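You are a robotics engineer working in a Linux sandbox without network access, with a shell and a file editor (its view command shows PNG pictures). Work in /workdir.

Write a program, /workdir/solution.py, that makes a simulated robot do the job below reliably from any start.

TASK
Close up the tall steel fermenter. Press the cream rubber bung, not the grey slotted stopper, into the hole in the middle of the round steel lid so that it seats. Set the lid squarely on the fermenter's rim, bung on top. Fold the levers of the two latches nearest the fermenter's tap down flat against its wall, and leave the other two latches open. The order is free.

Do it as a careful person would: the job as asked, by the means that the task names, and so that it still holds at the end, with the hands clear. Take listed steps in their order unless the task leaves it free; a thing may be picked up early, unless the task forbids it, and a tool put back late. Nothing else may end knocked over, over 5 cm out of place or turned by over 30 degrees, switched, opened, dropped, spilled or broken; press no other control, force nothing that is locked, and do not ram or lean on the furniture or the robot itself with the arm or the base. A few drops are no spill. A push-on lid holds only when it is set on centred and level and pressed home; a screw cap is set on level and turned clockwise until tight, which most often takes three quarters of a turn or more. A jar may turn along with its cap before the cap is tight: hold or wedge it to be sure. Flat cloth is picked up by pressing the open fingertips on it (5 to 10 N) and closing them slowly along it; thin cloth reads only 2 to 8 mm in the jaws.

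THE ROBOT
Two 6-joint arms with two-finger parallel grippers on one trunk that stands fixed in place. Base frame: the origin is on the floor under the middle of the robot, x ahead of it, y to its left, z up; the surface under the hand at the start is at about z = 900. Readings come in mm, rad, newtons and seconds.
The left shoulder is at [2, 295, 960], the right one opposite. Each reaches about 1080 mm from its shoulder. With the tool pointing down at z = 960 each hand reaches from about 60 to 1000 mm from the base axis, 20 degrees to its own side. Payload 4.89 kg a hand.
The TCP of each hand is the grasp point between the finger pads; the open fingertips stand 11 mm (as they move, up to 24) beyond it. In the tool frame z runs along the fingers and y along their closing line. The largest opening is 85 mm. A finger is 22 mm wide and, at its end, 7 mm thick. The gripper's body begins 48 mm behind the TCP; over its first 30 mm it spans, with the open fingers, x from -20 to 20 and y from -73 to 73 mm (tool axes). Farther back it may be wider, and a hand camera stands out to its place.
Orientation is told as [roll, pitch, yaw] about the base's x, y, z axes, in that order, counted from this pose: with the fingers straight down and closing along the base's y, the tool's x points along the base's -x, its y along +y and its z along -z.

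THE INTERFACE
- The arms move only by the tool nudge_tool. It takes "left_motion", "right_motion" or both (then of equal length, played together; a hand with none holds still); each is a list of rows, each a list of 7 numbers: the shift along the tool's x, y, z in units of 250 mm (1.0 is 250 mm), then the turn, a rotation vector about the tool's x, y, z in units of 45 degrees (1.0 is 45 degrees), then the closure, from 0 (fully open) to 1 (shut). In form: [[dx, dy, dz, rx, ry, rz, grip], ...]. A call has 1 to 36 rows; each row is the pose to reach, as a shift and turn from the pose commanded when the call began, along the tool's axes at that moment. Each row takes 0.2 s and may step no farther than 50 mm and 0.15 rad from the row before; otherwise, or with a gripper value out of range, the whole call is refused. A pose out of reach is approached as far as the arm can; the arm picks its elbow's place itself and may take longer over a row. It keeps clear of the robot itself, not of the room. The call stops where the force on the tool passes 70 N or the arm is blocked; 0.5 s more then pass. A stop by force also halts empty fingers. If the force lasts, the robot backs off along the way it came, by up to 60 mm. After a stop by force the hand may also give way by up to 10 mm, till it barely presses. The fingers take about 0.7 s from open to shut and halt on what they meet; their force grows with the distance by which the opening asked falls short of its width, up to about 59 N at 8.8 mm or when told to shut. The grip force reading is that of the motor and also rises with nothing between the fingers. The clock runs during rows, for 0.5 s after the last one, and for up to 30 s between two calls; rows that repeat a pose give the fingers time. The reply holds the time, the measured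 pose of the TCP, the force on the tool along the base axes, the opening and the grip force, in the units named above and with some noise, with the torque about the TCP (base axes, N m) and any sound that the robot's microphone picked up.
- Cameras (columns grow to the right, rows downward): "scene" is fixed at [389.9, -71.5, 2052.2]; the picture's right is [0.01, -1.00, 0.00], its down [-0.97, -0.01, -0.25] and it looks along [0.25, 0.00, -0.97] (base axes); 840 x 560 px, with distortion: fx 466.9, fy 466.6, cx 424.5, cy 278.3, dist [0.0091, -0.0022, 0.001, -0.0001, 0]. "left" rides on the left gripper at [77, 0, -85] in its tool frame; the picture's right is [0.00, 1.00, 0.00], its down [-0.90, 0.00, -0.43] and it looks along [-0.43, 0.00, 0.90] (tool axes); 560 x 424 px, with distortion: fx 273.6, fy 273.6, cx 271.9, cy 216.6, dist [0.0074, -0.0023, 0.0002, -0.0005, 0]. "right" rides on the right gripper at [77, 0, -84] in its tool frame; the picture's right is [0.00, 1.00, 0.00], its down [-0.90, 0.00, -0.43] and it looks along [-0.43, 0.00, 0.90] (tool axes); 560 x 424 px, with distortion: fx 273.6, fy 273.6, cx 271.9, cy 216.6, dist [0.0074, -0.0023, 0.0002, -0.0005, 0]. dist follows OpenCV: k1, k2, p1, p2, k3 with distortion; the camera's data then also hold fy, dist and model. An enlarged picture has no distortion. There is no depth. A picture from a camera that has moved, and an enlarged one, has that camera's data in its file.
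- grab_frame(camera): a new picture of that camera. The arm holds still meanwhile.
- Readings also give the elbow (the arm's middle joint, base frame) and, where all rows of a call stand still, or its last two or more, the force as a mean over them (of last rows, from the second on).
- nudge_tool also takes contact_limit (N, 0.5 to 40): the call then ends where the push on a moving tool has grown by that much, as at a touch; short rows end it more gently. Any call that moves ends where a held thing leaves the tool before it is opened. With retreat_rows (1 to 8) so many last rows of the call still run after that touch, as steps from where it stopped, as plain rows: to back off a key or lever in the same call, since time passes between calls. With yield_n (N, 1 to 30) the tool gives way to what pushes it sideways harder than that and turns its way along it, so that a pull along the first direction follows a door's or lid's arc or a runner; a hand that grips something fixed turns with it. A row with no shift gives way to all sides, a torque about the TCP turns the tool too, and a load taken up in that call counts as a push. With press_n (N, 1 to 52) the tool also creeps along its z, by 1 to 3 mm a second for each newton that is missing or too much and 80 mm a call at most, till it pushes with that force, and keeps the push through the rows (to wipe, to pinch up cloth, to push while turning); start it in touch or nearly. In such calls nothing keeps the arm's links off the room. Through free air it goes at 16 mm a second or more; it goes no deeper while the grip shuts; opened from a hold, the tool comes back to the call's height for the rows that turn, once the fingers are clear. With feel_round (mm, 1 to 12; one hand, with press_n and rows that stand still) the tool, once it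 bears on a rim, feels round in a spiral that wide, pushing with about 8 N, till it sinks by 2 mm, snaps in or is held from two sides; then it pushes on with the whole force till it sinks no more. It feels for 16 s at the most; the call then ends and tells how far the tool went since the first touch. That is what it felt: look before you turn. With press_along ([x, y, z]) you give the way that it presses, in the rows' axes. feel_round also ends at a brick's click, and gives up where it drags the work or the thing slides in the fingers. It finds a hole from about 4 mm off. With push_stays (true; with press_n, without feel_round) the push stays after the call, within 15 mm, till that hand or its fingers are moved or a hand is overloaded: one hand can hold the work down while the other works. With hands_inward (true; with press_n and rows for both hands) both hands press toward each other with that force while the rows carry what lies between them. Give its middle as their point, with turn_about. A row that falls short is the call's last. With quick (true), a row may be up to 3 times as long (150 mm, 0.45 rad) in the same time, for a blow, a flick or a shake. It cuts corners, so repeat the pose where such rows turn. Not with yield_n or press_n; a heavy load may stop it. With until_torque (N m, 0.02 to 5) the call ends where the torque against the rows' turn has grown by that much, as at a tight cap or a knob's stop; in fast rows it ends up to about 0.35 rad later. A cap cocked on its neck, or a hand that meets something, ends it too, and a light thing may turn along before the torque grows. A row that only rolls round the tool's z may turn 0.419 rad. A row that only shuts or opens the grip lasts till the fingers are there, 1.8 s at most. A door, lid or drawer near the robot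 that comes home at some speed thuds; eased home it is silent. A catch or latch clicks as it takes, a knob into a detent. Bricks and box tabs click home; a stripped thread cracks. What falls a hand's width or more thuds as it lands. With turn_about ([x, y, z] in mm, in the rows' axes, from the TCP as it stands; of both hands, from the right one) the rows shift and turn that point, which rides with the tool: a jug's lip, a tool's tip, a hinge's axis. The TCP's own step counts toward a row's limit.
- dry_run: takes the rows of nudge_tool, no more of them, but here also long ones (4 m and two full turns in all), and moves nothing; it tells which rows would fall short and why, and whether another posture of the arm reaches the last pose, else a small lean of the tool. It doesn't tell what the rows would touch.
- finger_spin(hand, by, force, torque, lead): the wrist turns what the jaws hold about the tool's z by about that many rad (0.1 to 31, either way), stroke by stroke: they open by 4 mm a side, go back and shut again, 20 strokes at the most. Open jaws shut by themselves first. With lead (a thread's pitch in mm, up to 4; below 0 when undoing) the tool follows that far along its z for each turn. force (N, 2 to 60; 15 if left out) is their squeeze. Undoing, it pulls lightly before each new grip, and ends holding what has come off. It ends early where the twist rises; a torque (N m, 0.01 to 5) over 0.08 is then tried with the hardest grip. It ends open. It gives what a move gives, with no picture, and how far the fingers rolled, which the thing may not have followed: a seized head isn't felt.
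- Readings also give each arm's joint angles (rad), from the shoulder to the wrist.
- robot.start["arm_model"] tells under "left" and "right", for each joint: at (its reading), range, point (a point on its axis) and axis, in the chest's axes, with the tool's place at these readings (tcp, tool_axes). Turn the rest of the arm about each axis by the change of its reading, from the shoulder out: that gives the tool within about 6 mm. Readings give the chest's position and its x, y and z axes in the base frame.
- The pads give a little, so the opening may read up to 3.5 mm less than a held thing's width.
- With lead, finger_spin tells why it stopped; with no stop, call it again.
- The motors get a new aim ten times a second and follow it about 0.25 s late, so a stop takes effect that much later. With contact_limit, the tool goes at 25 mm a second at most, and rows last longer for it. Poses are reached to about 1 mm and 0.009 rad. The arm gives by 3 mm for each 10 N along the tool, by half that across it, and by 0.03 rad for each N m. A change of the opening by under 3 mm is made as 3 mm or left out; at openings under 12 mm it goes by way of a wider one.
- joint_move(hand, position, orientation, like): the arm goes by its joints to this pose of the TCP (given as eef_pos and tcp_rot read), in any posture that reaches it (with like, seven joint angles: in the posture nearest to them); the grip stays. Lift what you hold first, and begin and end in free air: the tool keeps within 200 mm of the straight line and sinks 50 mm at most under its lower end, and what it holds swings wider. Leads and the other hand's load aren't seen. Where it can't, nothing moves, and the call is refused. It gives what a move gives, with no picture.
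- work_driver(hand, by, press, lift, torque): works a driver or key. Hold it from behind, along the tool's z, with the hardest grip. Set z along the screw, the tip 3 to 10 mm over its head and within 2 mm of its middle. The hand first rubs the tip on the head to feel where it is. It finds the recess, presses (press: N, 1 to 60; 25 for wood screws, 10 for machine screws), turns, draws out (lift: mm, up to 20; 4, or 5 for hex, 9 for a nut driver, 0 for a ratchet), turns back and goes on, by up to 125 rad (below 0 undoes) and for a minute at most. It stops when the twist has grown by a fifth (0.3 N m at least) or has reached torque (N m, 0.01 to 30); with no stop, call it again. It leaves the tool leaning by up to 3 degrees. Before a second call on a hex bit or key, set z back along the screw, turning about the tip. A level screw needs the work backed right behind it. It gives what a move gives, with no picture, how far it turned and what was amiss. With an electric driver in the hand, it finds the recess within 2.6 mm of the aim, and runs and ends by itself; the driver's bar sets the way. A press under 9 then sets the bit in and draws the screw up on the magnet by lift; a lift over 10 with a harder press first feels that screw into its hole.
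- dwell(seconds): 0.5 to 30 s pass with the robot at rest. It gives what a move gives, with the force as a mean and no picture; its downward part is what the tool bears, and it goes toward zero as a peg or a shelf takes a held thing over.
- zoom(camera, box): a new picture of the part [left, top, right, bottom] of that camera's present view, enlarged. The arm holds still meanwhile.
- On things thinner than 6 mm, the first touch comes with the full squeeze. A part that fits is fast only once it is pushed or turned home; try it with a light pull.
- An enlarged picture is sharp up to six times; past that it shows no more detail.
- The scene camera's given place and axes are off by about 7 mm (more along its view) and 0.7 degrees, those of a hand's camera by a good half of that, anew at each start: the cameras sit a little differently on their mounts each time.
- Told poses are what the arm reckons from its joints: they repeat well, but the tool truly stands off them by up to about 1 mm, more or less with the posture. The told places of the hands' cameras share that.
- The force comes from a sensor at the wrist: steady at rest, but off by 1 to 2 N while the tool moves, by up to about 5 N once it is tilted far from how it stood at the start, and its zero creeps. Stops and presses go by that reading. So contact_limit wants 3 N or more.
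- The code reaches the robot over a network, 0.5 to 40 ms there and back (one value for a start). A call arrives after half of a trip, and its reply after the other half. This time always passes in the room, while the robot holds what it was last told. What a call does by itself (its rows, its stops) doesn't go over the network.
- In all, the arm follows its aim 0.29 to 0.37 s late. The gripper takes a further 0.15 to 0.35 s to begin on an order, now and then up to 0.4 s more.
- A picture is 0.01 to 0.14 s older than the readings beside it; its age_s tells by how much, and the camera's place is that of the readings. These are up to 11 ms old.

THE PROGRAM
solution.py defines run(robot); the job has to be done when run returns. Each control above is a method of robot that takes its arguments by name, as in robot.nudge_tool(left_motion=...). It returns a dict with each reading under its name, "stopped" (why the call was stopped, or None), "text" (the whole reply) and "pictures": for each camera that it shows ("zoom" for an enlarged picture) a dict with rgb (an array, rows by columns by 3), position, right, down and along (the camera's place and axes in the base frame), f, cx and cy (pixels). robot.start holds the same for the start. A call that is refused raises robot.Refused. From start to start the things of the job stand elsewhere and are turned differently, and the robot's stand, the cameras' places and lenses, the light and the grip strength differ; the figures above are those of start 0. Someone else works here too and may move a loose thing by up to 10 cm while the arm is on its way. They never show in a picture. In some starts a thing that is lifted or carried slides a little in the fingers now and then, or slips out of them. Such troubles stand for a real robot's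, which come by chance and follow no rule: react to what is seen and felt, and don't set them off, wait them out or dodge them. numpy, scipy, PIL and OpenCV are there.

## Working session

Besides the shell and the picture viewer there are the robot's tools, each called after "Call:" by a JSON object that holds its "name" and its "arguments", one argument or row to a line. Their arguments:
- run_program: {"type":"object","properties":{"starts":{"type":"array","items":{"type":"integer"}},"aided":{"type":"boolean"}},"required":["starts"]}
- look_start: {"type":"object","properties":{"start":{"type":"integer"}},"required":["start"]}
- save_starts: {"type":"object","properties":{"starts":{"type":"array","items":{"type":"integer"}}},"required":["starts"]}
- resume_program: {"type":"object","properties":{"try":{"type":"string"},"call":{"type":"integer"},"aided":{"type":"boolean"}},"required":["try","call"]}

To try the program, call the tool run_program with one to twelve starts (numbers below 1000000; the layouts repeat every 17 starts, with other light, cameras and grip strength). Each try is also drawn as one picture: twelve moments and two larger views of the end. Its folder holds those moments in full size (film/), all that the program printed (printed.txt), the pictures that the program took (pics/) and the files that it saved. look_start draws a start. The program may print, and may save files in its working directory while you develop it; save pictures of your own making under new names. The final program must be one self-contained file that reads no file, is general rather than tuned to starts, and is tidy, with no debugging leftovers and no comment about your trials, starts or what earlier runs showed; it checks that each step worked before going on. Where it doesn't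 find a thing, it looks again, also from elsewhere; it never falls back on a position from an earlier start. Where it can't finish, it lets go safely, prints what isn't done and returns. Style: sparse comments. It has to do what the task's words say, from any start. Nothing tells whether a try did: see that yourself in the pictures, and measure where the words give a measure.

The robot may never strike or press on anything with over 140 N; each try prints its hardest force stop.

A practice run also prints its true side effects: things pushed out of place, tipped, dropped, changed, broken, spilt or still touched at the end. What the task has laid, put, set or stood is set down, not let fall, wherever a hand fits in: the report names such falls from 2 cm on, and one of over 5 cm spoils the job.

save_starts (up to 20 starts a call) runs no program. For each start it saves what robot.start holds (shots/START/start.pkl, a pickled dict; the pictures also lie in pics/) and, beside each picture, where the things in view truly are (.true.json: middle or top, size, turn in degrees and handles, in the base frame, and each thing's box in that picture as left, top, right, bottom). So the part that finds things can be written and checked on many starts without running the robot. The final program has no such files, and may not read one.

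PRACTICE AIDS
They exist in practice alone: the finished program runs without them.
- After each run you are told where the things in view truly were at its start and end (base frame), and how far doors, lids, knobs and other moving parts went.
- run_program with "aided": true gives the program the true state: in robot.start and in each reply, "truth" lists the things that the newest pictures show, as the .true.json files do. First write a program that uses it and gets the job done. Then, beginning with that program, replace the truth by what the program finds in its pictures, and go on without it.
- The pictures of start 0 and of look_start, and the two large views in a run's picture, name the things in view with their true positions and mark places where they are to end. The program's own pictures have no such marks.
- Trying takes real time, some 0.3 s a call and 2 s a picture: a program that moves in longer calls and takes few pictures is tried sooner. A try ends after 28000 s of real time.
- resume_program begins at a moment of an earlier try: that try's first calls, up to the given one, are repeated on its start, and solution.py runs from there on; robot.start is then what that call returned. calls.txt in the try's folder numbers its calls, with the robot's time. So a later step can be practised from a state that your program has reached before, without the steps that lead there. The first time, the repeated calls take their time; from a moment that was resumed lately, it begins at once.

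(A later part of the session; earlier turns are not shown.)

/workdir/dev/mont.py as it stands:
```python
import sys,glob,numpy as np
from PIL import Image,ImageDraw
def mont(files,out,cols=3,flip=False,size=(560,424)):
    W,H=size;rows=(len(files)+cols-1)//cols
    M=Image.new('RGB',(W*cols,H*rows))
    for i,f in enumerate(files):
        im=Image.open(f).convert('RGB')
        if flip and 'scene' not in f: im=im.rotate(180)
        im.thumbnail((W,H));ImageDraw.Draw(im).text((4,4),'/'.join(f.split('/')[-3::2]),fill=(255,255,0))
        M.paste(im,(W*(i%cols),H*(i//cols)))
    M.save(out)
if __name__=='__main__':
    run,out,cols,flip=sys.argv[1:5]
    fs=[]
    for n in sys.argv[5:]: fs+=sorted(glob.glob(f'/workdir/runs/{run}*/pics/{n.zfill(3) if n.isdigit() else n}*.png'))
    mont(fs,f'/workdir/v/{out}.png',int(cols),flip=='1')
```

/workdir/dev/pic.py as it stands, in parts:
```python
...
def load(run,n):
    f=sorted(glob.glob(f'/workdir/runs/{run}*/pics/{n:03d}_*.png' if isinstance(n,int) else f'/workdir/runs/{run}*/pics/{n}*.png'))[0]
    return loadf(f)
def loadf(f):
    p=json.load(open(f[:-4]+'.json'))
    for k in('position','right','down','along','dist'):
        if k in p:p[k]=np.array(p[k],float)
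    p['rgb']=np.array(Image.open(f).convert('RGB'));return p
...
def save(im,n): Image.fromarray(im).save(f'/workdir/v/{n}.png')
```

Call:
{"name": "run_program", "arguments": {
  "starts": [0,13,6,9],
  "aided": true
}}

```text
start 0: the program ran to its end; ended at 38 s after 31 calls; force stops 0; side effects: none; picture: runs/008_start0/film.png
truly, at the start (base frame, mm): fermenter lid middle [474.0, -51.0, 915.0], turned -90.0 degrees; fermenter rim top [867.0, -63.0, 1217.0], turned -90.0 degrees; front right lid latch middle [779.0, -191.0, 1188.0], turned to 100.0 degrees (shut 0.0, open 100.0); front left lid latch middle [739.0, 25.0, 1188.0], turned to 100.0 degrees (shut 0.0, open 100.0); front left latch bail middle [731.0, 31.0, 1227.0], turned to -118.0 degrees (shut 0.0, open -118.0); drilled bung middle [500.0, 130.0, 912.0], turned -90.0 degrees
truly, at the end (base frame, mm): fermenter lid middle [474.0, -51.0, 915.0], turned -90.0 degrees; fermenter rim top [867.0, -63.0, 1217.0], turned -90.0 degrees; front right lid latch middle [779.0, -191.0, 1188.0], turned to 100.0 degrees (shut 0.0, open 100.0); front left lid latch middle [739.0, 25.0, 1188.0], turned to 100.0 degrees (shut 0.0, open 100.0)
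truly, parts that move: front right lid latch turns from 0 (shut) to 100 (open) degrees: 100 at the start, 100 to 100 on the way, 100 at the end; front left lid latch turns from 0 (shut) to 100 (open) degrees: 100 at the start, 100 to 100 on the way, 100 at the end; front left latch bail turns from 0 (shut) to -118 (open) degrees: -118 at the start, -118 to -118 on the way, -118 at the end; fermenter valve lever turns from 0 (shut) to 90 (open) degrees: 0 at the start, 0 to 0 on the way, 0 at the end; front right latch bail turns from 0 (shut) to -118 (open) degrees: -118 at the start, -118 to -118 on the way, -118 at the end; back left latch bail turns from 0 (shut) to -118 (open) degrees: -118 at the start, -118 to -118 on the way, -118 at the end; back left lid latch turns from 0 (shut) to 100 (open) degrees: 100 at the start, 100 to 100 on the way, 100 at the end; back right latch bail turns from 0 (shut) to -118 (open) degrees: -118 at the start, -118 to -118 on the way, -118 at the end
 left t 2.5 p [299.7, 429.9, 1299.9] rot [-0.1  0.   0. ] F [-0.3, -0.2, 1.2] T [0.04, -0.03, -0.01] w 85.1 g 0.0 q [-36.4 -31.9   0.   87.5  55.6  89.9 -36.4] stop None
 right t 2.5 p [299.8, -429.9, 1300.1] rot [ 0.2 -0.1  0. ] F [0.0, 0.0, 0.1] T [0.0, 0.01, 0.0] w 85.1 g 0.1 q [-36.5 -31.9   0.   87.5  55.5  89.8 -36.6] stop None
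 left t 5.4 p [414.0, 130.0, 1182.6] rot [0. 0. 0.] F [-0.4, 0.6, -0.1] T [-0.07, -0.05, -0.01] w 85.1 g 0.1 q [22.3 -7.   0.  90.8 83.7 90.  22.3] stop None
 left t 8.7 p [498.3, 135.1, 1011.4] rot [  0.    0.3 -69.8] F [-0.4, 0.3, 0.7] T [-0.05, -0.05, 0.0] w 85.1 g 0.0 q [ 18.3   4.9   0.  104.4 109.1  90.2 -51.5] stop None
 left t 13.0 p [496.7, 126.6, 1011.5] rot [-0.1  0.  39.7] F [0.3, 0.5, 1.3] T [-0.07, 0.06, -0.01] w 85.1 g 0.0 q [ 19.1   5.2   0.  104.1 109.4  90.   58.8] stop None
 left t 16.4 p [453.3, 157.1, 993.4] rot [  0.2 -35.1 -29.8] F [2.1, -1.9, -0.1] T [0.22, 0.21, 0.09] w 85.1 g 0.0 q [ 11.9 -11.7   0.  139.5 161.6  80.  -14.8] stop None
 left t 19.5 p [523.8, 129.6, 1017.6] rot [-0.3 20.1 -0.3] F [-0.9, 1.1, 0.9] T [-0.13, -0.16, 0.06] w 85.1 g 0.0 q [15.4 17.5  0.  85.4 83.5 84.6 14.2] stop None
 left t 26.6 p [584.7, 89.3, 1379.3] rot [  0.   -4.  -23.7] F [0.6, 0.5, 0.5] T [-0.08, 0.09, -0.02] w 85.1 g 0.0 q [19.6 34.7  0.   4.3 43.  89.7 -4.1] stop None
 right t 33.1 p [637.2, -172.7, 1379.2] rot [-0.1 -4.9 24.8] F [0.2, -0.4, 0.0] T [0.06, 0.04, 0.0] w 85.1 g 0.1 q [ 10.4  36.1   0.    2.1  43.   88.9 -14.4] stop None
 right t 37.5 p [602.2, -800.0, 1299.6] rot [  0.  -20.  -59.9] F [1.8, -0.8, 0.5] T [0.1, 0.24, -0.08] w 85.1 g 0.1 q [-44.8  14.4   0.   57.4  91.1  95.1  14.2] stop None

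start 13: the program ran to its end; ended at 40 s after 31 calls; force stops 0; side effects: none; picture: runs/008_start13/film.png
truly, at the start (base frame, mm): fermenter lid middle [453.0, -108.0, 915.0], turned -4.0 degrees; fermenter rim top [867.0, -13.0, 1217.0], turned -90.0 degrees; front right lid latch middle [779.0, -141.0, 1188.0], turned to 100.0 degrees (shut 0.0, open 100.0); front left lid latch middle [739.0, 75.0, 1188.0], turned to 100.0 degrees (shut 0.0, open 100.0); front left latch bail middle [731.0, 81.0, 1227.0], turned to -118.0 degrees (shut 0.0, open -118.0); front right latch bail middle [773.0, -149.0, 1227.0], turned to -118.0 degrees (shut 0.0, open -118.0)
truly, at the end (base frame, mm): fermenter lid middle [453.0, -108.0, 915.0], turned -4.0 degrees; fermenter rim top [867.0, -13.0, 1217.0], turned -90.0 degrees; front right lid latch middle [779.0, -141.0, 1188.0], turned to 100.0 degrees (shut 0.0, open 100.0); front left lid latch middle [739.0, 75.0, 1188.0], turned to 100.0 degrees (shut 0.0, open 100.0)
truly, parts that move: front right lid latch turns from 0 (shut) to 100 (open) degrees: 100 at the start, 100 to 100 on the way, 100 at the end; front left lid latch turns from 0 (shut) to 100 (open) degrees: 100 at the start, 100 to 100 on the way, 100 at the end; front left latch bail turns from 0 (shut) to -118 (open) degrees: -118 at the start, -118 to -118 on the way, -118 at the end; front right latch bail turns from 0 (shut) to -118 (open) degrees: -118 at the start, -118 to -118 on the way, -118 at the end; fermenter valve lever turns from 0 (shut) to 90 (open) degrees: 0 at the start, 0 to 0 on the way, 0 at the end; back left latch bail turns from 0 (shut) to -118 (open) degrees: -118 at the start, -118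 to -118 on the way, -118 at the end; back left lid latch turns from 0 (shut) to 100 (open) degrees: 100 at the start, 100 to 100 on the way, 100 at the end; back right latch bail turns from 0 (shut) to -118 (open) degrees: -118 at the start, -118 to -118 on the way, -118 at the end
 left t 2.5 p [300.8, 429.3, 1299.9] rot [-0.1  0.1 -0.1] F [0.4, 0.2, 0.4] T [-0.02, 0.04, 0.01] w 85.1 g 0.1 q [-36.  -31.7   0.   87.5  55.6  90.  -36.2] stop None
 right t 2.5 p [299.7, -430.0, 1299.6] rot [0.1 0.  0. ] F [0.1, 0.5, 0.1] T [-0.09, 0.03, -0.02] w 85.1 g 0.1 q [-36.5 -31.9   0.   87.6  55.6  89.9 -36.5] stop None
 left t 5.4 p [413.6, 180.6, 1183.1] rot [ 0.1  0.1 -0.1] F [0.5, 0.7, -0.4] T [-0.11, 0.08, -0.01] w 85.1 g 0.1 q [ 15.8 -11.2   0.   94.2  82.8  90.1  15.7] stop None
 left t 8.8 p [499.4, 185.5, 1011.6] rot [  0.3  -0.1 -70. ] F [0.1, 0.6, 1.1] T [-0.08, 0.0, 0.0] w 85.1 g 0.0 q [ 12.5   1.2   0.  108.5 110.1  90.1 -57.5] stop None
 left t 13.4 p [496.3, 176.4, 1012.0] rot [-0.1  0.  40.1] F [0.5, 0.6, 0.7] T [-0.07, 0.06, -0.01] w 85.1 g 0.2 q [ 13.6   1.6   0.  108.  109.6  90.   53.6] stop None
 left t 16.9 p [453.6, 207.1, 993.3] rot [  0.2 -35.  -30.1] F [1.8, 0.5, 0.8] T [0.06, 0.26, -0.05] w 85.1 g 0.0 q [  2.1 -17.3   0.  142.8 157.3  74.6 -23.4] stop None
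 left t 20.1 p [524.4, 179.7, 1017.7] rot [-0.1 20.4  0.1] F [-1.4, 0.8, 1.6] T [-0.13, -0.29, 0.01] w 85.1 g 0.1 q [10.7 14.8  0.  88.8 83.6 86.2 10.1] stop None
 left t 28.2 p [605.1, 115.0, 1378.0] rot [ -0.1  -4.3 -24.3] F [0.8, 1.1, -0.1] T [-0.19, 0.1, -0.04] w 85.1 g 0.1 q [16.6 35.4  0.   3.4 43.1 89.4 -7.7] stop None
 right t 35.3 p [624.1, -134.9, 1376.6] rot [ 0.2 -5.1 24.2] F [-0.5, 0.1, 0.1] T [-0.06, -0.04, -0.01] w 85.1 g 0.0 q [ 14.1  36.6   0.    1.7  43.2  88.9 -10. ] stop None
 right t 39.9 p [599.1, -800.4, 1301.8] rot [ -0.1 -20.  -60.2] F [-0.1, 0.1, 0.4] T [-0.05, 0.03, -0.03] w 85.1 g 0.1 q [-45.   14.1   0.   57.4  90.9  95.2  14.3] stop None

start 6: the program ran to its end; ended at 39 s after 31 calls; force stops 0; side effects: none; picture: runs/008_start6/film.png
truly, at the start (base frame, mm): fermenter lid middle [419.0, -150.0, 915.0], turned -88.0 degrees; fermenter rim top [817.0, -63.0, 1217.0], turned -90.0 degrees; front right lid latch middle [729.0, -191.0, 1188.0], turned to 100.0 degrees (shut 0.0, open 100.0); front left lid latch middle [689.0, 25.0, 1188.0], turned to 100.0 degrees (shut 0.0, open 100.0); front left latch bail middle [681.0, 31.0, 1227.0], turned to -118.0 degrees (shut 0.0, open -118.0); front right latch bail middle [723.0, -199.0, 1227.0], turned to -118.0 degrees (shut 0.0, open -118.0); drilled bung middle [450.0, 130.0, 912.0], turned -90.0 degrees
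truly, at the end (base frame, mm): fermenter lid middle [419.0, -150.0, 915.0], turned -88.0 degrees; fermenter rim top [817.0, -63.0, 1217.0], turned -90.0 degrees; front right lid latch middle [729.0, -191.0, 1188.0], turned to 100.0 degrees (shut 0.0, open 100.0); front left lid latch middle [689.0, 25.0, 1188.0], turned to 100.0 degrees (shut 0.0, open 100.0); cooling coil middle [828.0, -721.0, 913.0], turned -92.0 degrees; white strap middle [775.0, -1004.0, 941.0], its own corners [[760.0, -1041.0, 941.0], [759.0, -1026.0, 973.0], [794.0, -1023.0, 974.0], [796.0, -1037.0, 941.0]], 33% lying open
truly, parts that move: front right lid latch turns from 0 (shut) to 100 (open) degrees: 100 at the start, 100 to 100 on the way, 100 at the end; front left lid latch turns from 0 (shut) to 100 (open) degrees: 100 at the start, 100 to 100 on the way, 100 at the end; front left latch bail turns from 0 (shut) to -118 (open) degrees: -118 at the start, -118 to -118 on the way, -118 at the end; front right latch bail turns from 0 (shut) to -118 (open) degrees: -118 at the start, -118 to -118 on the way, -118 at the end; fermenter valve lever turns from 0 (shut) to 90 (open) degrees: 0 at the start, 0 to 0 on the way, 0 at the end; back left latch bail turns from 0 (shut) to -118 (open) degrees: -118 at the start, -118 to -118 on the way, -118 at the end; back left lid latch turns from 0 (shut) to 100 (open) degrees: 100 at the start, 100 to 100 on the way, 100 at the end; back right latch bail turns from 0 (shut) to -118 (open) degrees: -118 at the start, -118 to -118 on the way, -118 at the end
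 left t 2.8 p [300.1, 429.8, 1300.3] rot [-0.1 -0.1  0. ] F [0.9, -0.2, 0.3] T [0.02, 0.12, 0.01] w 85.1 g 0.1 q [-36.4 -31.9   0.   87.5  55.6  89.9 -36.4] stop None
 right t 2.8 p [299.6, -429.3, 1299.7] rot [0.  0.  0.1] F [0.2, 0.4, 0.6] T [-0.06, 0.02, -0.02] w 85.1 g 0.1 q [-36.3 -31.9   0.   87.6  55.6  90.  -36.4] stop None
 left t 5.8 p [362.9, 130.1, 1182.5] rot [0. 0. 0.] F [0.1, 0.1, 0.4] T [-0.03, 0.01, -0.01] w 85.1 g 0.2 q [ 25.1 -12.4   0.   95.2  82.7  90.   25. ] stop None
 left t 9.2 p [448.4, 135.3, 1011.0] rot [ -0.3   0.1 -70.1] F [0.4, -0.4, 0.3] T [0.03, 0.05, 0.01] w 85.1 g 0.1 q [ 20.   -0.8   0.  110.3 109.3  89.9 -50. ] stop None
 left t 13.8 p [446.1, 126.9, 1011.2] rot [ 0.  -0.2 39.9] F [0.0, 0.4, -0.6] T [-0.07, 0.01, 0.0] w 85.1 g 0.2 q [ 21.2  -0.5   0.  110.1 109.7  90.1  61.2] stop None
 left t 17.4 p [404.2, 156.3, 993.5] rot [  0.  -35.3 -29.7] F [1.4, -0.7, -0.1] T [0.11, 0.2, -0.02] w 85.1 g 0.1 q [ 14.2 -19.    0.  144.5 159.7  81.1 -12.8] stop None
 left t 20.5 p [473.8, 130.0, 1017.5] rot [ 0.  20.3 -0.1] F [-0.7, 0.8, -0.7] T [-0.16, -0.08, 0.04] w 85.1 g 0.0 q [16.8 11.7  0.  92.8 85.  84.3 15.7] stop None
 left t 28.6 p [573.5, 59.6, 1379.5] rot [ -0.3  -5.  -24.7] F [0.7, 0.0, 0.7] T [-0.01, 0.12, 0.0] w 85.1 g 0.0 q [22.5 35.2  0.   3.8 44.  89.5 -2.1] stop None
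 right t 35.0 p [587.4, -174.0, 1379.6] rot [ 0.1 -5.2 24.6] F [0.1, -0.5, -0.1] T [0.05, 0.02, 0.01] w 85.1 g 0.1 q [ 11.1  19.9   0.   30.1  54.9  88.7 -13.4] stop None
 right t 39.4 p [602.3, -800.3, 1303.2] rot [ -0.3 -20.1 -59.8] F [0.8, -0.6, 0.4] T [0.09, 0.14, -0.07] w 85.1 g 0.0 q [-44.7  14.6   0.   56.7  90.7  95.4  14.2] stop None

start 9: the program ran to its end; ended at 38 s after 31 calls; force stops 0; side effects: none; picture: runs/008_start9/film.png
truly, at the start (base frame, mm): fermenter lid middle [456.0, -90.0, 915.0], turned 95.0 degrees; fermenter rim top [867.0, -13.0, 1217.0], turned -90.0 degrees; front right lid latch middle [779.0, -141.0, 1188.0], turned to 100.0 degrees (shut 0.0, open 100.0); front left lid latch middle [739.0, 75.0, 1188.0], turned to 100.0 degrees (shut 0.0, open 100.0); front left latch bail middle [731.0, 81.0, 1227.0], turned to -118.0 degrees (shut 0.0, open -118.0); front right latch bail middle [773.0, -149.0, 1227.0], turned to -118.0 degrees (shut 0.0, open -118.0)
truly, at the end (base frame, mm): fermenter lid middle [456.0, -90.0, 915.0], turned 95.0 degrees; fermenter rim top [867.0, -13.0, 1217.0], turned -90.0 degrees; front right lid latch middle [779.0, -141.0, 1188.0], turned to 100.0 degrees (shut 0.0, open 100.0); front left lid latch middle [739.0, 75.0, 1188.0], turned to 100.0 degrees (shut 0.0, open 100.0)
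truly, parts that move: front right lid latch turns from 0 (shut) to 100 (open) degrees: 100 at the start, 100 to 100 on the way, 100 at the end; front left lid latch turns from 0 (shut) to 100 (open) degrees: 100 at the start, 100 to 100 on the way, 100 at the end; front left latch bail turns from 0 (shut) to -118 (open) degrees: -118 at the start, -118 to -118 on the way, -118 at the end; front right latch bail turns from 0 (shut) to -118 (open) degrees: -118 at the start, -118 to -118 on the way, -118 at the end; fermenter valve lever turns from 0 (shut) to 90 (open) degrees: 0 at the start, 0 to 0 on the way, 0 at the end; back left latch bail turns from 0 (shut) to -118 (open) degrees: -118 at the start, -118 to -118 on the way, -118 at the end; back left lid latch turns from 0 (shut) to 100 (open) degrees: 100 at the start, 100 to 100 on the way, 100 at the end; back right latch bail turns from 0 (shut) to -118 (open) degrees: -118 at the start, -118 to -118 on the way, -118 at the end
 left t 2.4 p [299.5, 429.5, 1299.3] rot [ 0.  -0.1  0. ] F [0.2, -0.1, 0.0] T [0.01, 0.03, 0.0] w 85.2 g 0.0 q [-36.3 -32.    0.   87.7  55.7  89.9 -36.3] stop None
 right t 2.4 p [299.3, -429.6, 1299.8] rot [ 0.  -0.1  0.1] F [-0.1, 0.3, 0.6] T [-0.06, 0.0, 0.0] w 85.2 g 0.1 q [-36.3 -32.    0.   87.6  55.7  90.  -36.4] stop None
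 left t 5.2 p [413.5, 180.1, 1183.5] rot [ 0.  -0.1  0. ] F [-0.3, 0.5, 0.0] T [-0.07, -0.03, 0.0] w 85.2 g 0.0 q [ 15.9 -11.3   0.   94.2  82.9  90.   15.9] stop None
 left t 8.5 p [497.6, 184.8, 1011.2] rot [ -0.2   0.1 -69.9] F [-0.3, 0.7, 0.8] T [-0.1, -0.03, 0.0] w 85.2 g 0.0 q [ 12.6   1.3   0.  108.3 109.4  90.  -57.4] stop None
 left t 12.8 p [496.8, 177.1, 1011.4] rot [-0.1  0.1 39.9] F [-0.2, 0.1, -0.3] T [0.0, -0.03, -0.01] w 85.2 g 0.2 q [ 13.5   1.6   0.  108.  109.7  89.9  53.3] stop None
 left t 16.3 p [453.9, 206.2, 993.8] rot [  0.1 -35.2 -30. ] F [2.1, -0.6, 0.6] T [0.1, 0.25, -0.07] w 85.2 g 0.1 q [  2.2 -17.2   0.  142.7 157.5  74.5 -23.3] stop None
 left t 19.4 p [523.8, 180.3, 1017.3] rot [ 0.2 20.4 -0.2] F [-1.9, -0.2, -0.8] T [0.0, -0.2, 0.01] w 85.2 g 0.1 q [10.8 14.8  0.  88.8 83.5 86.6 10. ] stop None
 left t 27.2 p [605.2, 114.5, 1377.9] rot [  0.   -4.2 -23.9] F [0.2, 0.3, -0.2] T [-0.04, 0.01, -0.02] w 85.2 g 0.1 q [16.7 36.2  0.   1.7 42.2 89.5 -7.2] stop None
 right t 33.6 p [624.8, -136.8, 1376.2] rot [ 0.2 -5.  24. ] F [-0.1, 0.3, 0.6] T [-0.05, -0.01, 0.0] w 85.2 g 0.0 q [ 14.   36.7   0.    1.5  43.   88.9 -10. ] stop None
 right t 38.2 p [598.2, -799.7, 1300.4] rot [  0.1 -20.  -60. ] F [0.7, 0.1, 0.4] T [0.01, 0.11, -0.01] w 85.2 g 0.0 q [-45.1  13.9   0.   58.   91.3  95.   14.1] stop None
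```

```bash
cd /workdir/dev; ls ../runs/008_start0/pics | grep png | tr '\n' ' '; python3 - <<'EOF'
from mont import mont
import glob
fs=[]
for s,ns in((0,(3,4,5,8,12,18,24,27,30,32)),(9,(3,4,5,9,13,19,25,28,31,33))):
    pass
f0=sorted(glob.glob('/workdir/runs/008_start0/pics/*.png'))[3:];f9=sorted(glob.glob('/workdir/runs/008_start9/pics/*.png'))[3:]
mont([f0[i] for i in(0,1,2,5,7,11,15,16,18)]+[f9[i] for i in (1,7,17)],'/workdir/v/a.png',3)
EOF
```

```text
000_left.png 000_right.png 000_scene.png 002_scene.png 003_zoom.png 004_zoom.png 005_right.png 007_left.png 008_zoom.png 011_left.png 012_zoom.png 014_left.png 015_zoom.png 018_left.png 019_zoom.png 021_left.png 022_zoom.png 025_left.png 026_zoom.png 029_left.png 033_right.png 036_right.png 
```

View /workdir/v/a.png

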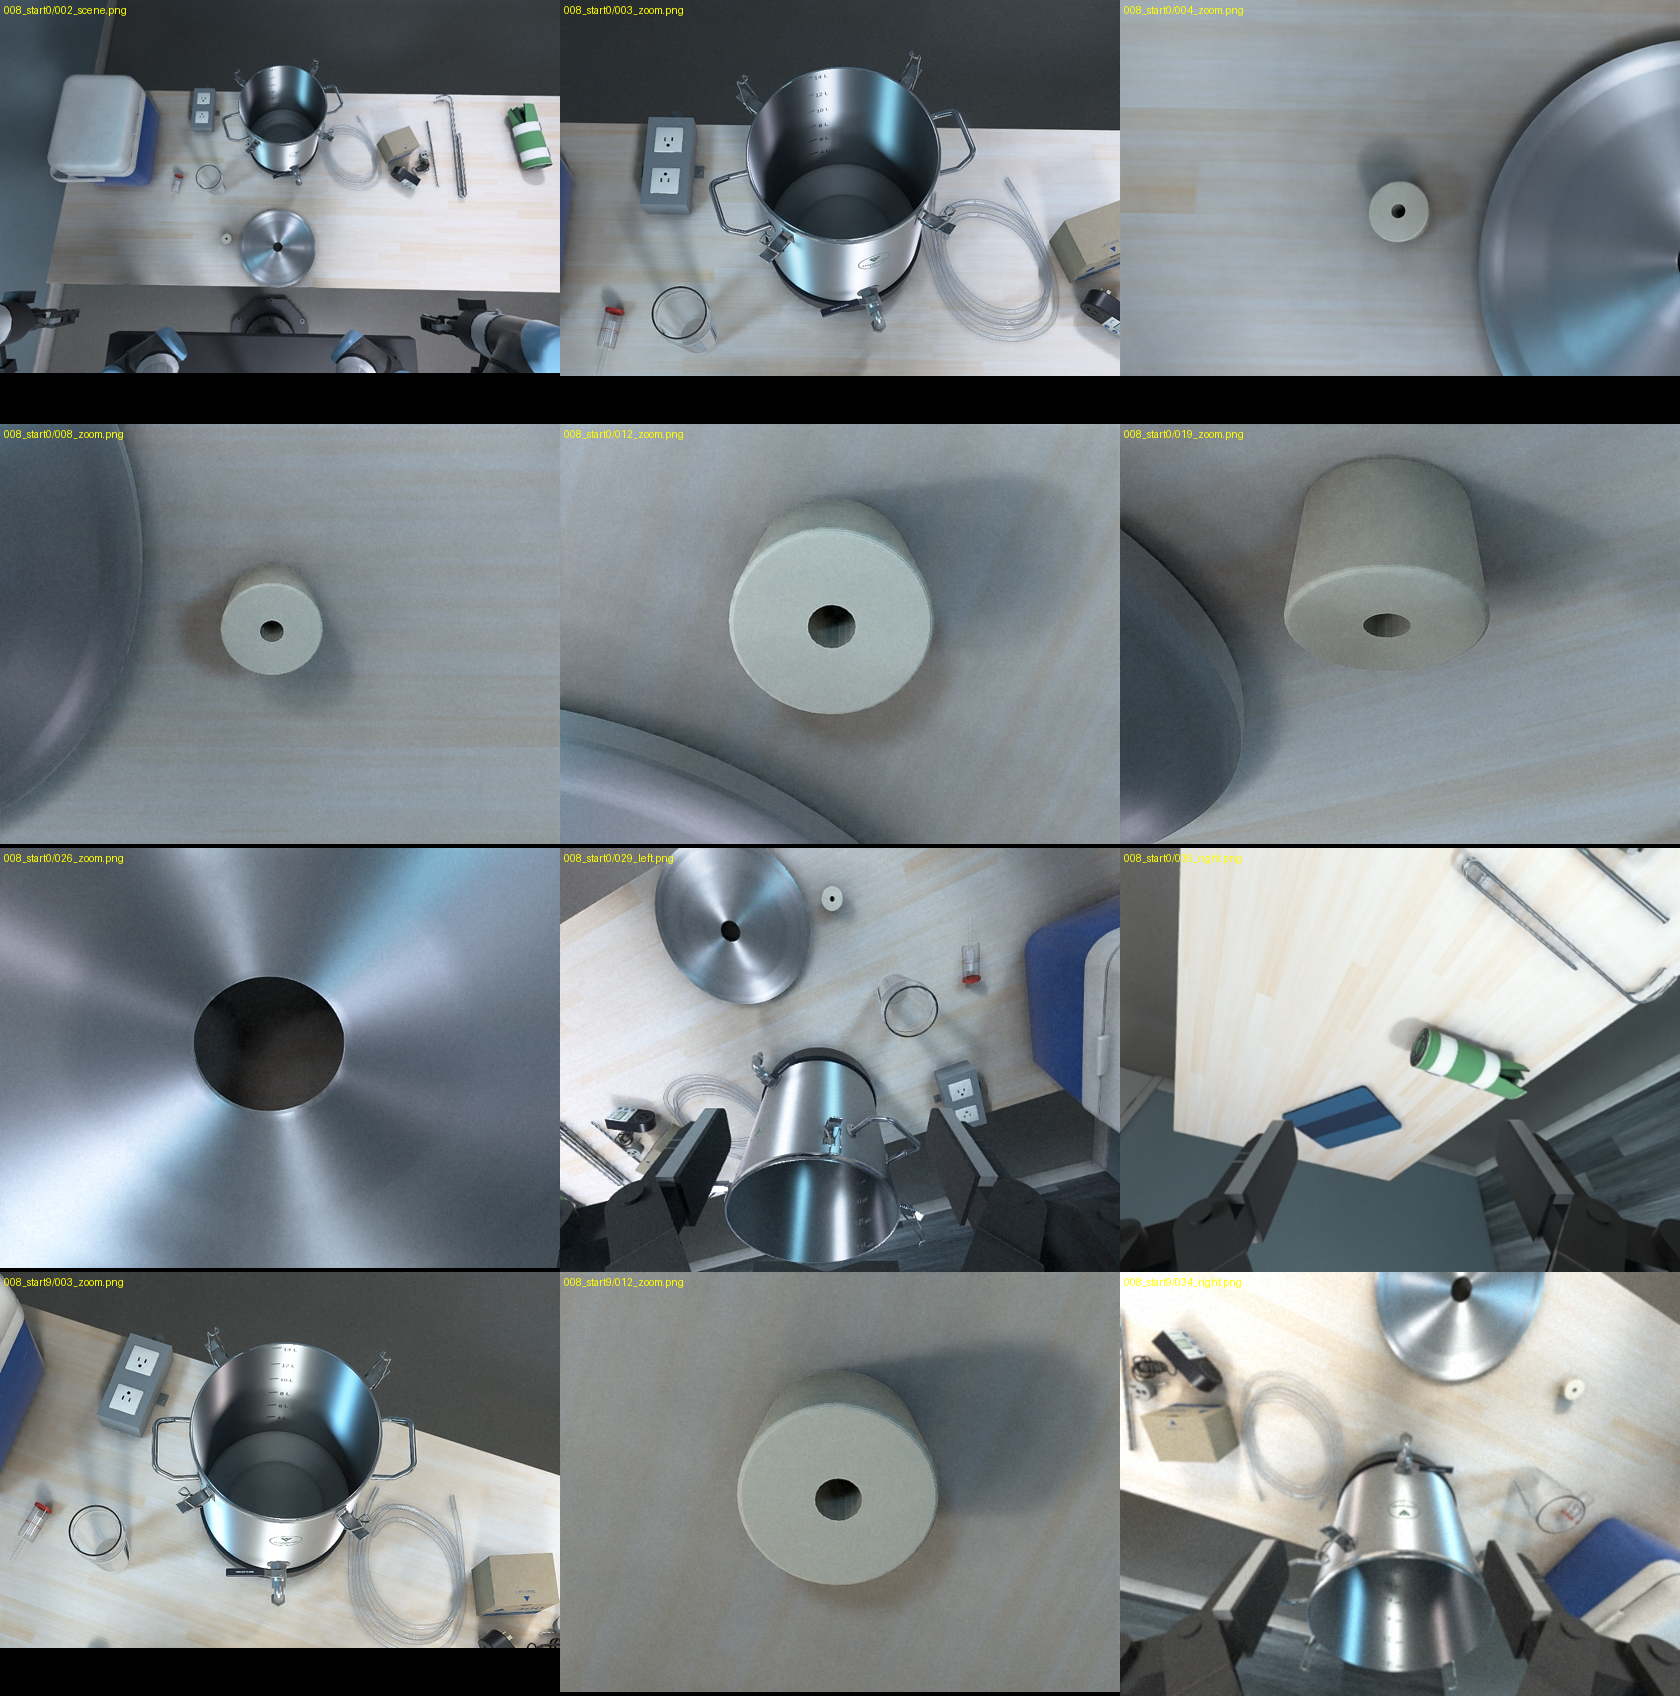

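```bash
cd /workdir/dev; cat > vis.py <<'EOF'
import numpy as np, cv2
from scipy.spatial.transform import Rotation as Rot
from scipy.optimize import least_squares, minimize
UP = np.array([0.0, 0.0, 1.0])

def radial(deg):
    a = np.radians(deg)
    return np.stack([np.cos(a), np.sin(a), np.zeros_like(a)], -1)

class View:
    """A picture with its camera; mount is a correction (shift, turn) in the camera's own axes."""

    def __init__(self, pic, mount=np.zeros(6)):
        self.pic = pic
        self.rgb = np.asarray(pic["rgb"], np.float32)
        axes = np.array([pic["right"], pic["down"], pic["along"]], float).T
        self.origin = np.asarray(pic["position"], float) + axes @ mount[:3]
        self.axes = axes @ Rot.from_rotvec(mount[3:]).as_matrix()
        self.focal = np.array([pic["f"], pic.get("fy") or pic["f"]])
        self.middle = np.array([pic["cx"], pic["cy"]])
        self.dist = np.zeros(5) if pic.get("dist") is None else np.asarray(pic["dist"], float)

    def project(self, points):
        c = (np.asarray(points, float) - self.origin) @ self.axes
        depth = np.maximum(c[..., 2], 1e-3)
        x, y = np.clip(c[..., 0] / depth, -2, 2), np.clip(c[..., 1] / depth, -2, 2)
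        k1, k2, p1, p2, k3 = self.dist
        r2 = x * x + y * y
        gain = 1 + r2 * (k1 + r2 * (k2 + r2 * k3))
        bent = np.stack([x * gain + 2 * p1 * x * y + p2 * (r2 + 2 * x * x),
                         y * gain + 2 * p2 * x * y + p1 * (r2 + 2 * y * y)], -1)
        return bent * self.focal + self.middle

    def sample(self, points, image=None):
        uv = self.project(points).astype(np.float32)
        return cv2.remap(self.rgb if image is None else image, uv[..., 0], uv[..., 1], cv2.INTER_LINEAR,
                         borderMode=cv2.BORDER_REPLICATE)

    def holds(self, points, margin=2):
        uv = self.project(points)
        return np.all((uv > margin) & (uv < np.array(self.rgb.shape[1::-1]) - 1 - margin), -1)

    def pixel_size(self, point):
        return float((point - self.origin) @ self.axes[:, 2] / self.focal[0])

    def on_level(self, point, z):
        """Where the line of sight through point meets the height z."""
        ray = point - self.origin
        return self.origin + ray * (z - self.origin[2]) / ray[2]
EOF
python3 - <<'EOF'
from vis import *
from pic import *
import json
T=json.load(open('T.json'))
def polar(v,c,r0,r1,k=6):
    th=np.arange(0,360,.25);r=np.arange(r1,r0,-1/k)
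    P=np.array(c)+r[:,None,None]*radial(th)[None]
    return np.clip(v.sample(P),0,255).astype(np.uint8)
out=[]
for s in (0,13,6,9):
    fs=sorted(glob.glob(f'/workdir/runs/008_start{s}/pics/*.png'))[3:]
    for i in (1,16):
        v=View(loadf(fs[i]));print(v.rgb.shape,v.pixel_size(np.array(T[str(s)]['F'])))
        out.append(polar(v,np.array(T[str(s)]['F'])-[0,0,2.5],110,150,3))
save(np.vstack(out),'a')
EOF
```

```text
(564, 840, 3) 0.9037352008559477
(424, 560, 3) 1.4916001096491227
(564, 840, 3) 0.8499512344479008
(424, 560, 3) 1.4425460891812865
(564, 840, 3) 0.9630419455252918
(424, 560, 3) 1.4178917032163745
(564, 840, 3) 0.8882673936325578
(424, 560, 3) 1.4378633771929825
```

View /workdir/v/a.png

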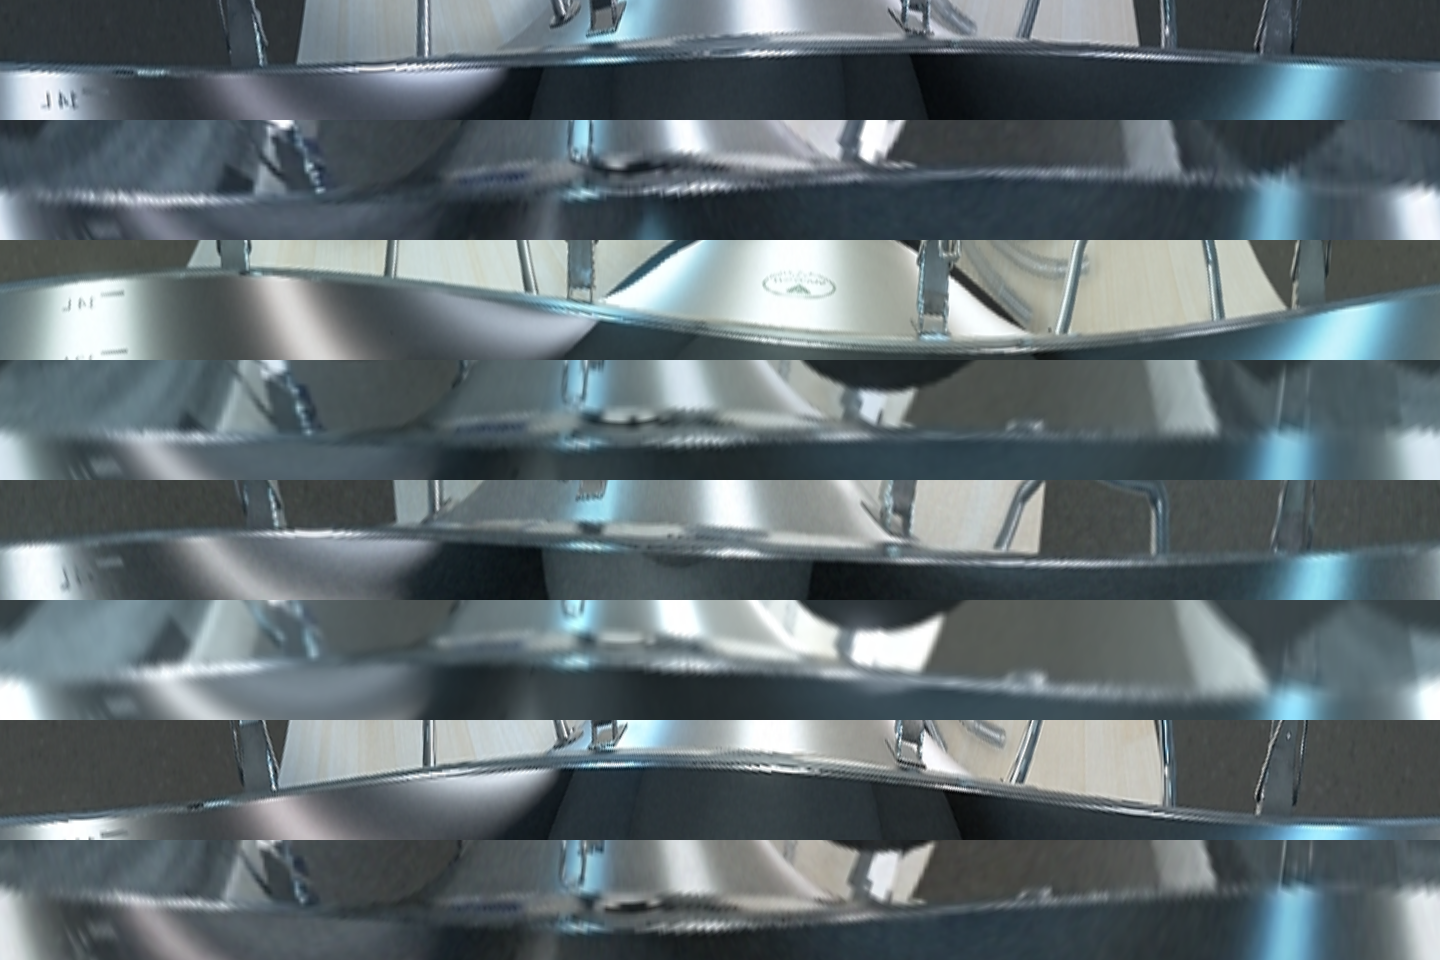

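```bash
cd /workdir/dev; cat >> vis.py <<'EOF'


def edge_strength(along, across, floor):
    """0 to 1: how clearly the brightness changes along an edge's normal rather than across it."""
    return along / np.sqrt(along ** 2 + 2 * across ** 2 + floor ** 2)


def circle(radius, z=0.0, start=0.0, end=360.0, count=120):
    normals = radial(np.linspace(start, end, count, endpoint=False))
    return radius * normals + z * UP, normals


def match(view, centre, outline, reach, grid, sign=0, floor=0.06, scales=(1.0,)):
    """Slides an outline (points, normals) over the level of centre; returns places and scores, best first."""
    centre = np.asarray(centre, float)
    points, normals = outline
    flat = view.on_level(centre + points, centre[2])[:, :2] - centre[:2]
    span = int(np.ceil(reach / grid))
    half = span + int(np.abs(flat).max() * max(scales) / grid) + 4
    steps = np.arange(-half, half + 1) * grid
    plane = centre + np.stack(np.broadcast_arrays(steps[:, None], steps[None, :], 0.0), -1)
    pixel = view.pixel_size(centre)
    light = np.log(view.rgb.mean(-1) + 25)
    light = cv2.GaussianBlur(light, (0, 0), max(0.7, 0.8 * grid / pixel))
    top = view.sample(plane, light)
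    seen = view.holds(plane) * max(pixel, grid) / grid
    gx, gy = (np.float32(g * seen) for g in np.gradient(top))
    best, sizes = None, None
    for scale in scales:
        score = np.zeros((2 * span + 1,) * 2, np.float32)
        for (i, j), (nx, ny, _) in zip(np.rint(flat * scale / grid).astype(int) + half - span, normals):
            window = np.s_[i:i + 2 * span + 1, j:j + 2 * span + 1]
            a, b = gx[window], gy[window]
            s = edge_strength(a * float(nx) + b * float(ny), a * float(ny) - b * float(nx), floor)
            score += sign * s if sign else np.abs(s)
        if best is None or score.max() > best.max():
            best, size = score, scale
    best /= len(points)
    padded = np.pad(best, 1, mode="edge")
    peaks = np.argwhere(best >= cv2.dilate(best, np.ones((7, 7))))
    found = []
    for i, j in sorted(peaks, key=lambda p: -best[tuple(p)])[:12]:
        shift = []
        for low, mid, high in (padded[i:i + 3, j + 1], padded[i + 1, j:j + 3]):
            shift.append(0.5 * (high - low) / max(2 * mid - low - high, 1e-6))
        place = centre + grid * np.array([i - span + shift[0], j - span + shift[1], 0])
        found.append((place, float(best[i, j]), size))
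    return found


def join(*outlines):
    return tuple(np.concatenate(part) for part in zip(*outlines))


def rim_outline(view, centre):
    away = np.degrees(np.arctan2(*(centre - view.origin)[1::-1]))
    return join(circle(131.4, -1, away - 110, away + 110, 150), circle(127.6, -1, away + 70, away + 290, 150))
EOF
python3 - <<'EOF'
from vis import *
from pic import loadf,plane,save,glob
import json,time
np.set_printoptions(precision=2,suppress=True)
T=json.load(open('T.json'))
out=[]
for s in (0,13,6,9):
    fs=sorted(glob.glob(f'/workdir/runs/008_start{s}/pics/*.png'))[3:]
    F=np.array(T[str(s)]['F'])
    for i in (1,16,17):
        p=loadf(fs[i]);v=View(p);t=time.time()
        r=match(v,F,rim_outline(v,F),25,.5,scales=np.arange(.98,1.021,.005))
        print(s,i,r[0][0]-F,r[0][1:],r[1][1],time.time()-t)
        if i==1 and s in(13,9):
            c=r[0][0];e=radial(199.3);t=radial(289.3)
            a=plane(p,c*[1,1,0]+[0,0,1005],e,t,(110,220),(-110,50),3)
            b=plane(p,c*[1,1,0]+[0,0,1169],t,-e,(110,220),(-80,80),3)
            d=plane(p,c*[1,1,0]+[0,0,1190],radial(145.1),radial(235.1),(110,220),(-40,40),3)
            f=plane(p,c*[1,1,0]+[0,0,1190],radial(235.1),radial(325.1),(110,220),(-40,40),3)
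            out.append(np.hstack([a,b,np.vstack([d,f])]))
save(np.hstack(out),'a')
EOF
```

```text
bash:  1882 Killed                     python3 - <<'EOF'
from vis import *
from pic import loadf,plane,save,glob
import json,time
np.set_printoptions(precision=2,suppress=True)
T=json.load(open('T.json'))
out=[]
for s in (0,13,6,9):
    fs=sorted(glob.glob(f'/workdir/runs/008_start{s}/pics/*.png'))[3:]
    F=np.array(T[str(s)]['F'])
    for i in (1,16,17):
        p=loadf(fs[i]);v=View(p);t=time.time()
        r=match(v,F,rim_outline(v,F),25,.5,scales=np.arange(.98,1.021,.005))
        print(s,i,r[0][0]-F,r[0][1:],r[1][1],time.time()-t)
        if i==1 and s in(13,9):
            c=r[0][0];e=radial(199.3);t=radial(289.3)
            a=plane(p,c*[1,1,0]+[0,0,1005],e,t,(110,220),(-110,50),3)
            b=plane(p,c*[1,1,0]+[0,0,1169],t,-e,(110,220),(-80,80),3)
            d=plane(p,c*[1,1,0]+[0,0,1190],radial(145.1),radial(235.1),(110,220),(-40,40),3)
            f=plane(p,c*[1,1,0]+[0,0,1190],radial(235.1),radial(325.1),(110,220),(-40,40),3)
            out.append(np.hstack([a,b,np.vstack([d,f])]))
save(np.hstack(out),'a')
EOF
```

View /workdir/v/a.png

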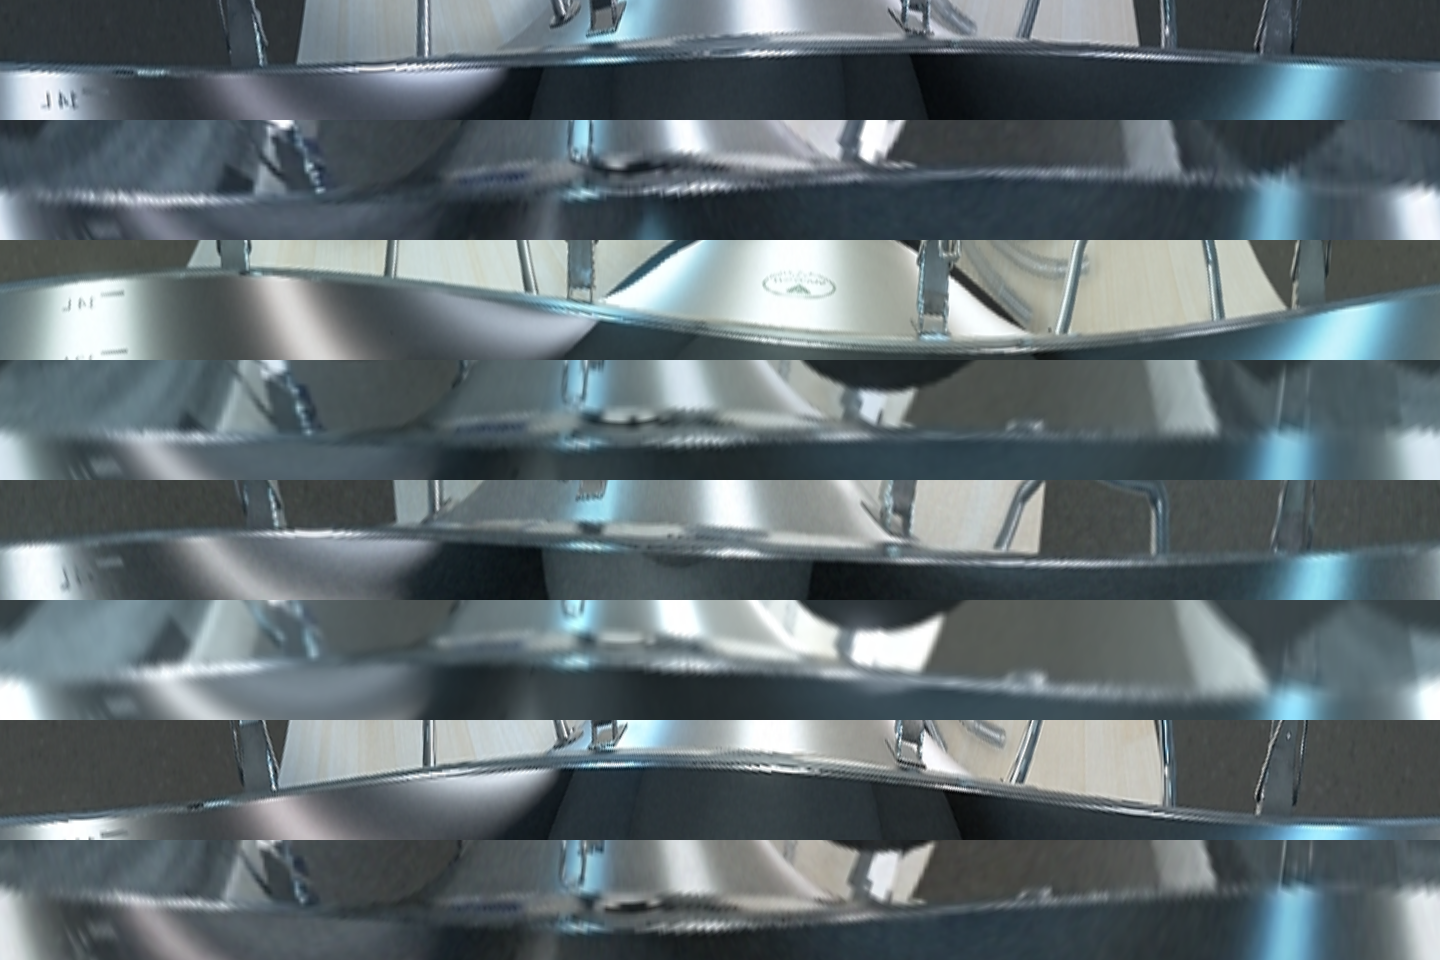

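```bash
cd /workdir/dev; sed -i 's|return self.origin + ray \* (z - self.origin\[2\]) / ray\[2\]|return self.origin + ray * (z - self.origin[2]) / ray[..., 2:]|' vis.py
cat > t1.py <<'EOF'
from vis import *
from pic import loadf,plane,save,glob
import json,time
np.set_printoptions(precision=2,suppress=True)
T=json.load(open('T.json'))
out=[]
for s in (0,13,6,9):
    fs=sorted(glob.glob(f'/workdir/runs/008_start{s}/pics/*.png'))[3:]
    F=np.array(T[str(s)]['F'])
    for i in (1,16,17):
        p=loadf(fs[i]);v=View(p);t=time.time()
        r=match(v,F,rim_outline(v,F),25,.5,scales=np.arange(.98,1.021,.005))
        print(s,i,r[0][0]-F,r[0][1:],r[1][1],time.time()-t)
        if i==1 and s in(13,9):
            c=r[0][0];e=radial(199.3);t=radial(289.3)
            a=plane(p,c*[1,1,0]+[0,0,1005],e,t,(110,220),(-110,50),3)
            b=plane(p,c*[1,1,0]+[0,0,1169],t,-e,(110,220),(-80,80),3)
            d=plane(p,c*[1,1,0]+[0,0,1190],radial(145.1),radial(235.1),(110,220),(-40,40),3)
            f=plane(p,c*[1,1,0]+[0,0,1190],radial(235.1),radial(325.1),(110,220),(-40,40),3)
            out.append(np.hstack([a,b,np.vstack([d,f])]))
save(cv2.resize(np.vstack(out),None,fx=1.3,fy=1.3),'a')
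EOF
timeout 300 python3 t1.py
```

```text
0 1 [-3.57 -2.7   0.  ] (0.8743058443069458, np.float64(1.005)) 0.32883501052856445 0.24481773376464844
0 16 [-3.51 -3.12  0.  ] (0.7992820143699646, np.float64(0.98)) 0.5368238091468811 0.20161819458007812
0 17 [9.63 6.64 0.  ] (0.6967353820800781, np.float64(1.02)) 0.3956252932548523 0.16333866119384766
13 1 [ 6.15 10.2   0.  ] (0.8331019282341003, np.float64(0.98)) 0.32511577010154724 0.2026994228363037
13 16 [-2.19  4.02  0.  ] (0.5591237545013428, np.float64(0.98)) 0.5522863268852234 0.19238972663879395
13 17 [-4.16  2.67  0.  ] (0.6170871257781982, np.float64(0.99)) 0.6151995658874512 0.1854393482208252
6 1 [-0.52  5.06  0.  ] (0.8385201096534729, np.float64(0.98)) 0.5891621112823486 0.20047950744628906
6 16 [-8.91  6.49  0.  ] (0.6450076699256897, np.float64(0.98)) 0.6224521398544312 0.18848156929016113
6 17 [ 1.67 -2.49  0.  ] (0.6712889671325684, np.float64(1.0)) 0.3904445767402649 0.174302339553833
9 1 [-12.02   2.97   0.  ] (0.7898468971252441, np.float64(0.98)) 0.31238868832588196 0.16611528396606445
9 16 [ 3.51 -1.75  0.  ] (0.7458639740943909, np.float64(0.98)) 0.5070035457611084 0.2671527862548828
9 17 [5.13 0.71 0.  ] (0.6385952234268188, np.float64(0.995)) 0.3690226376056671 0.20525622367858887
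```

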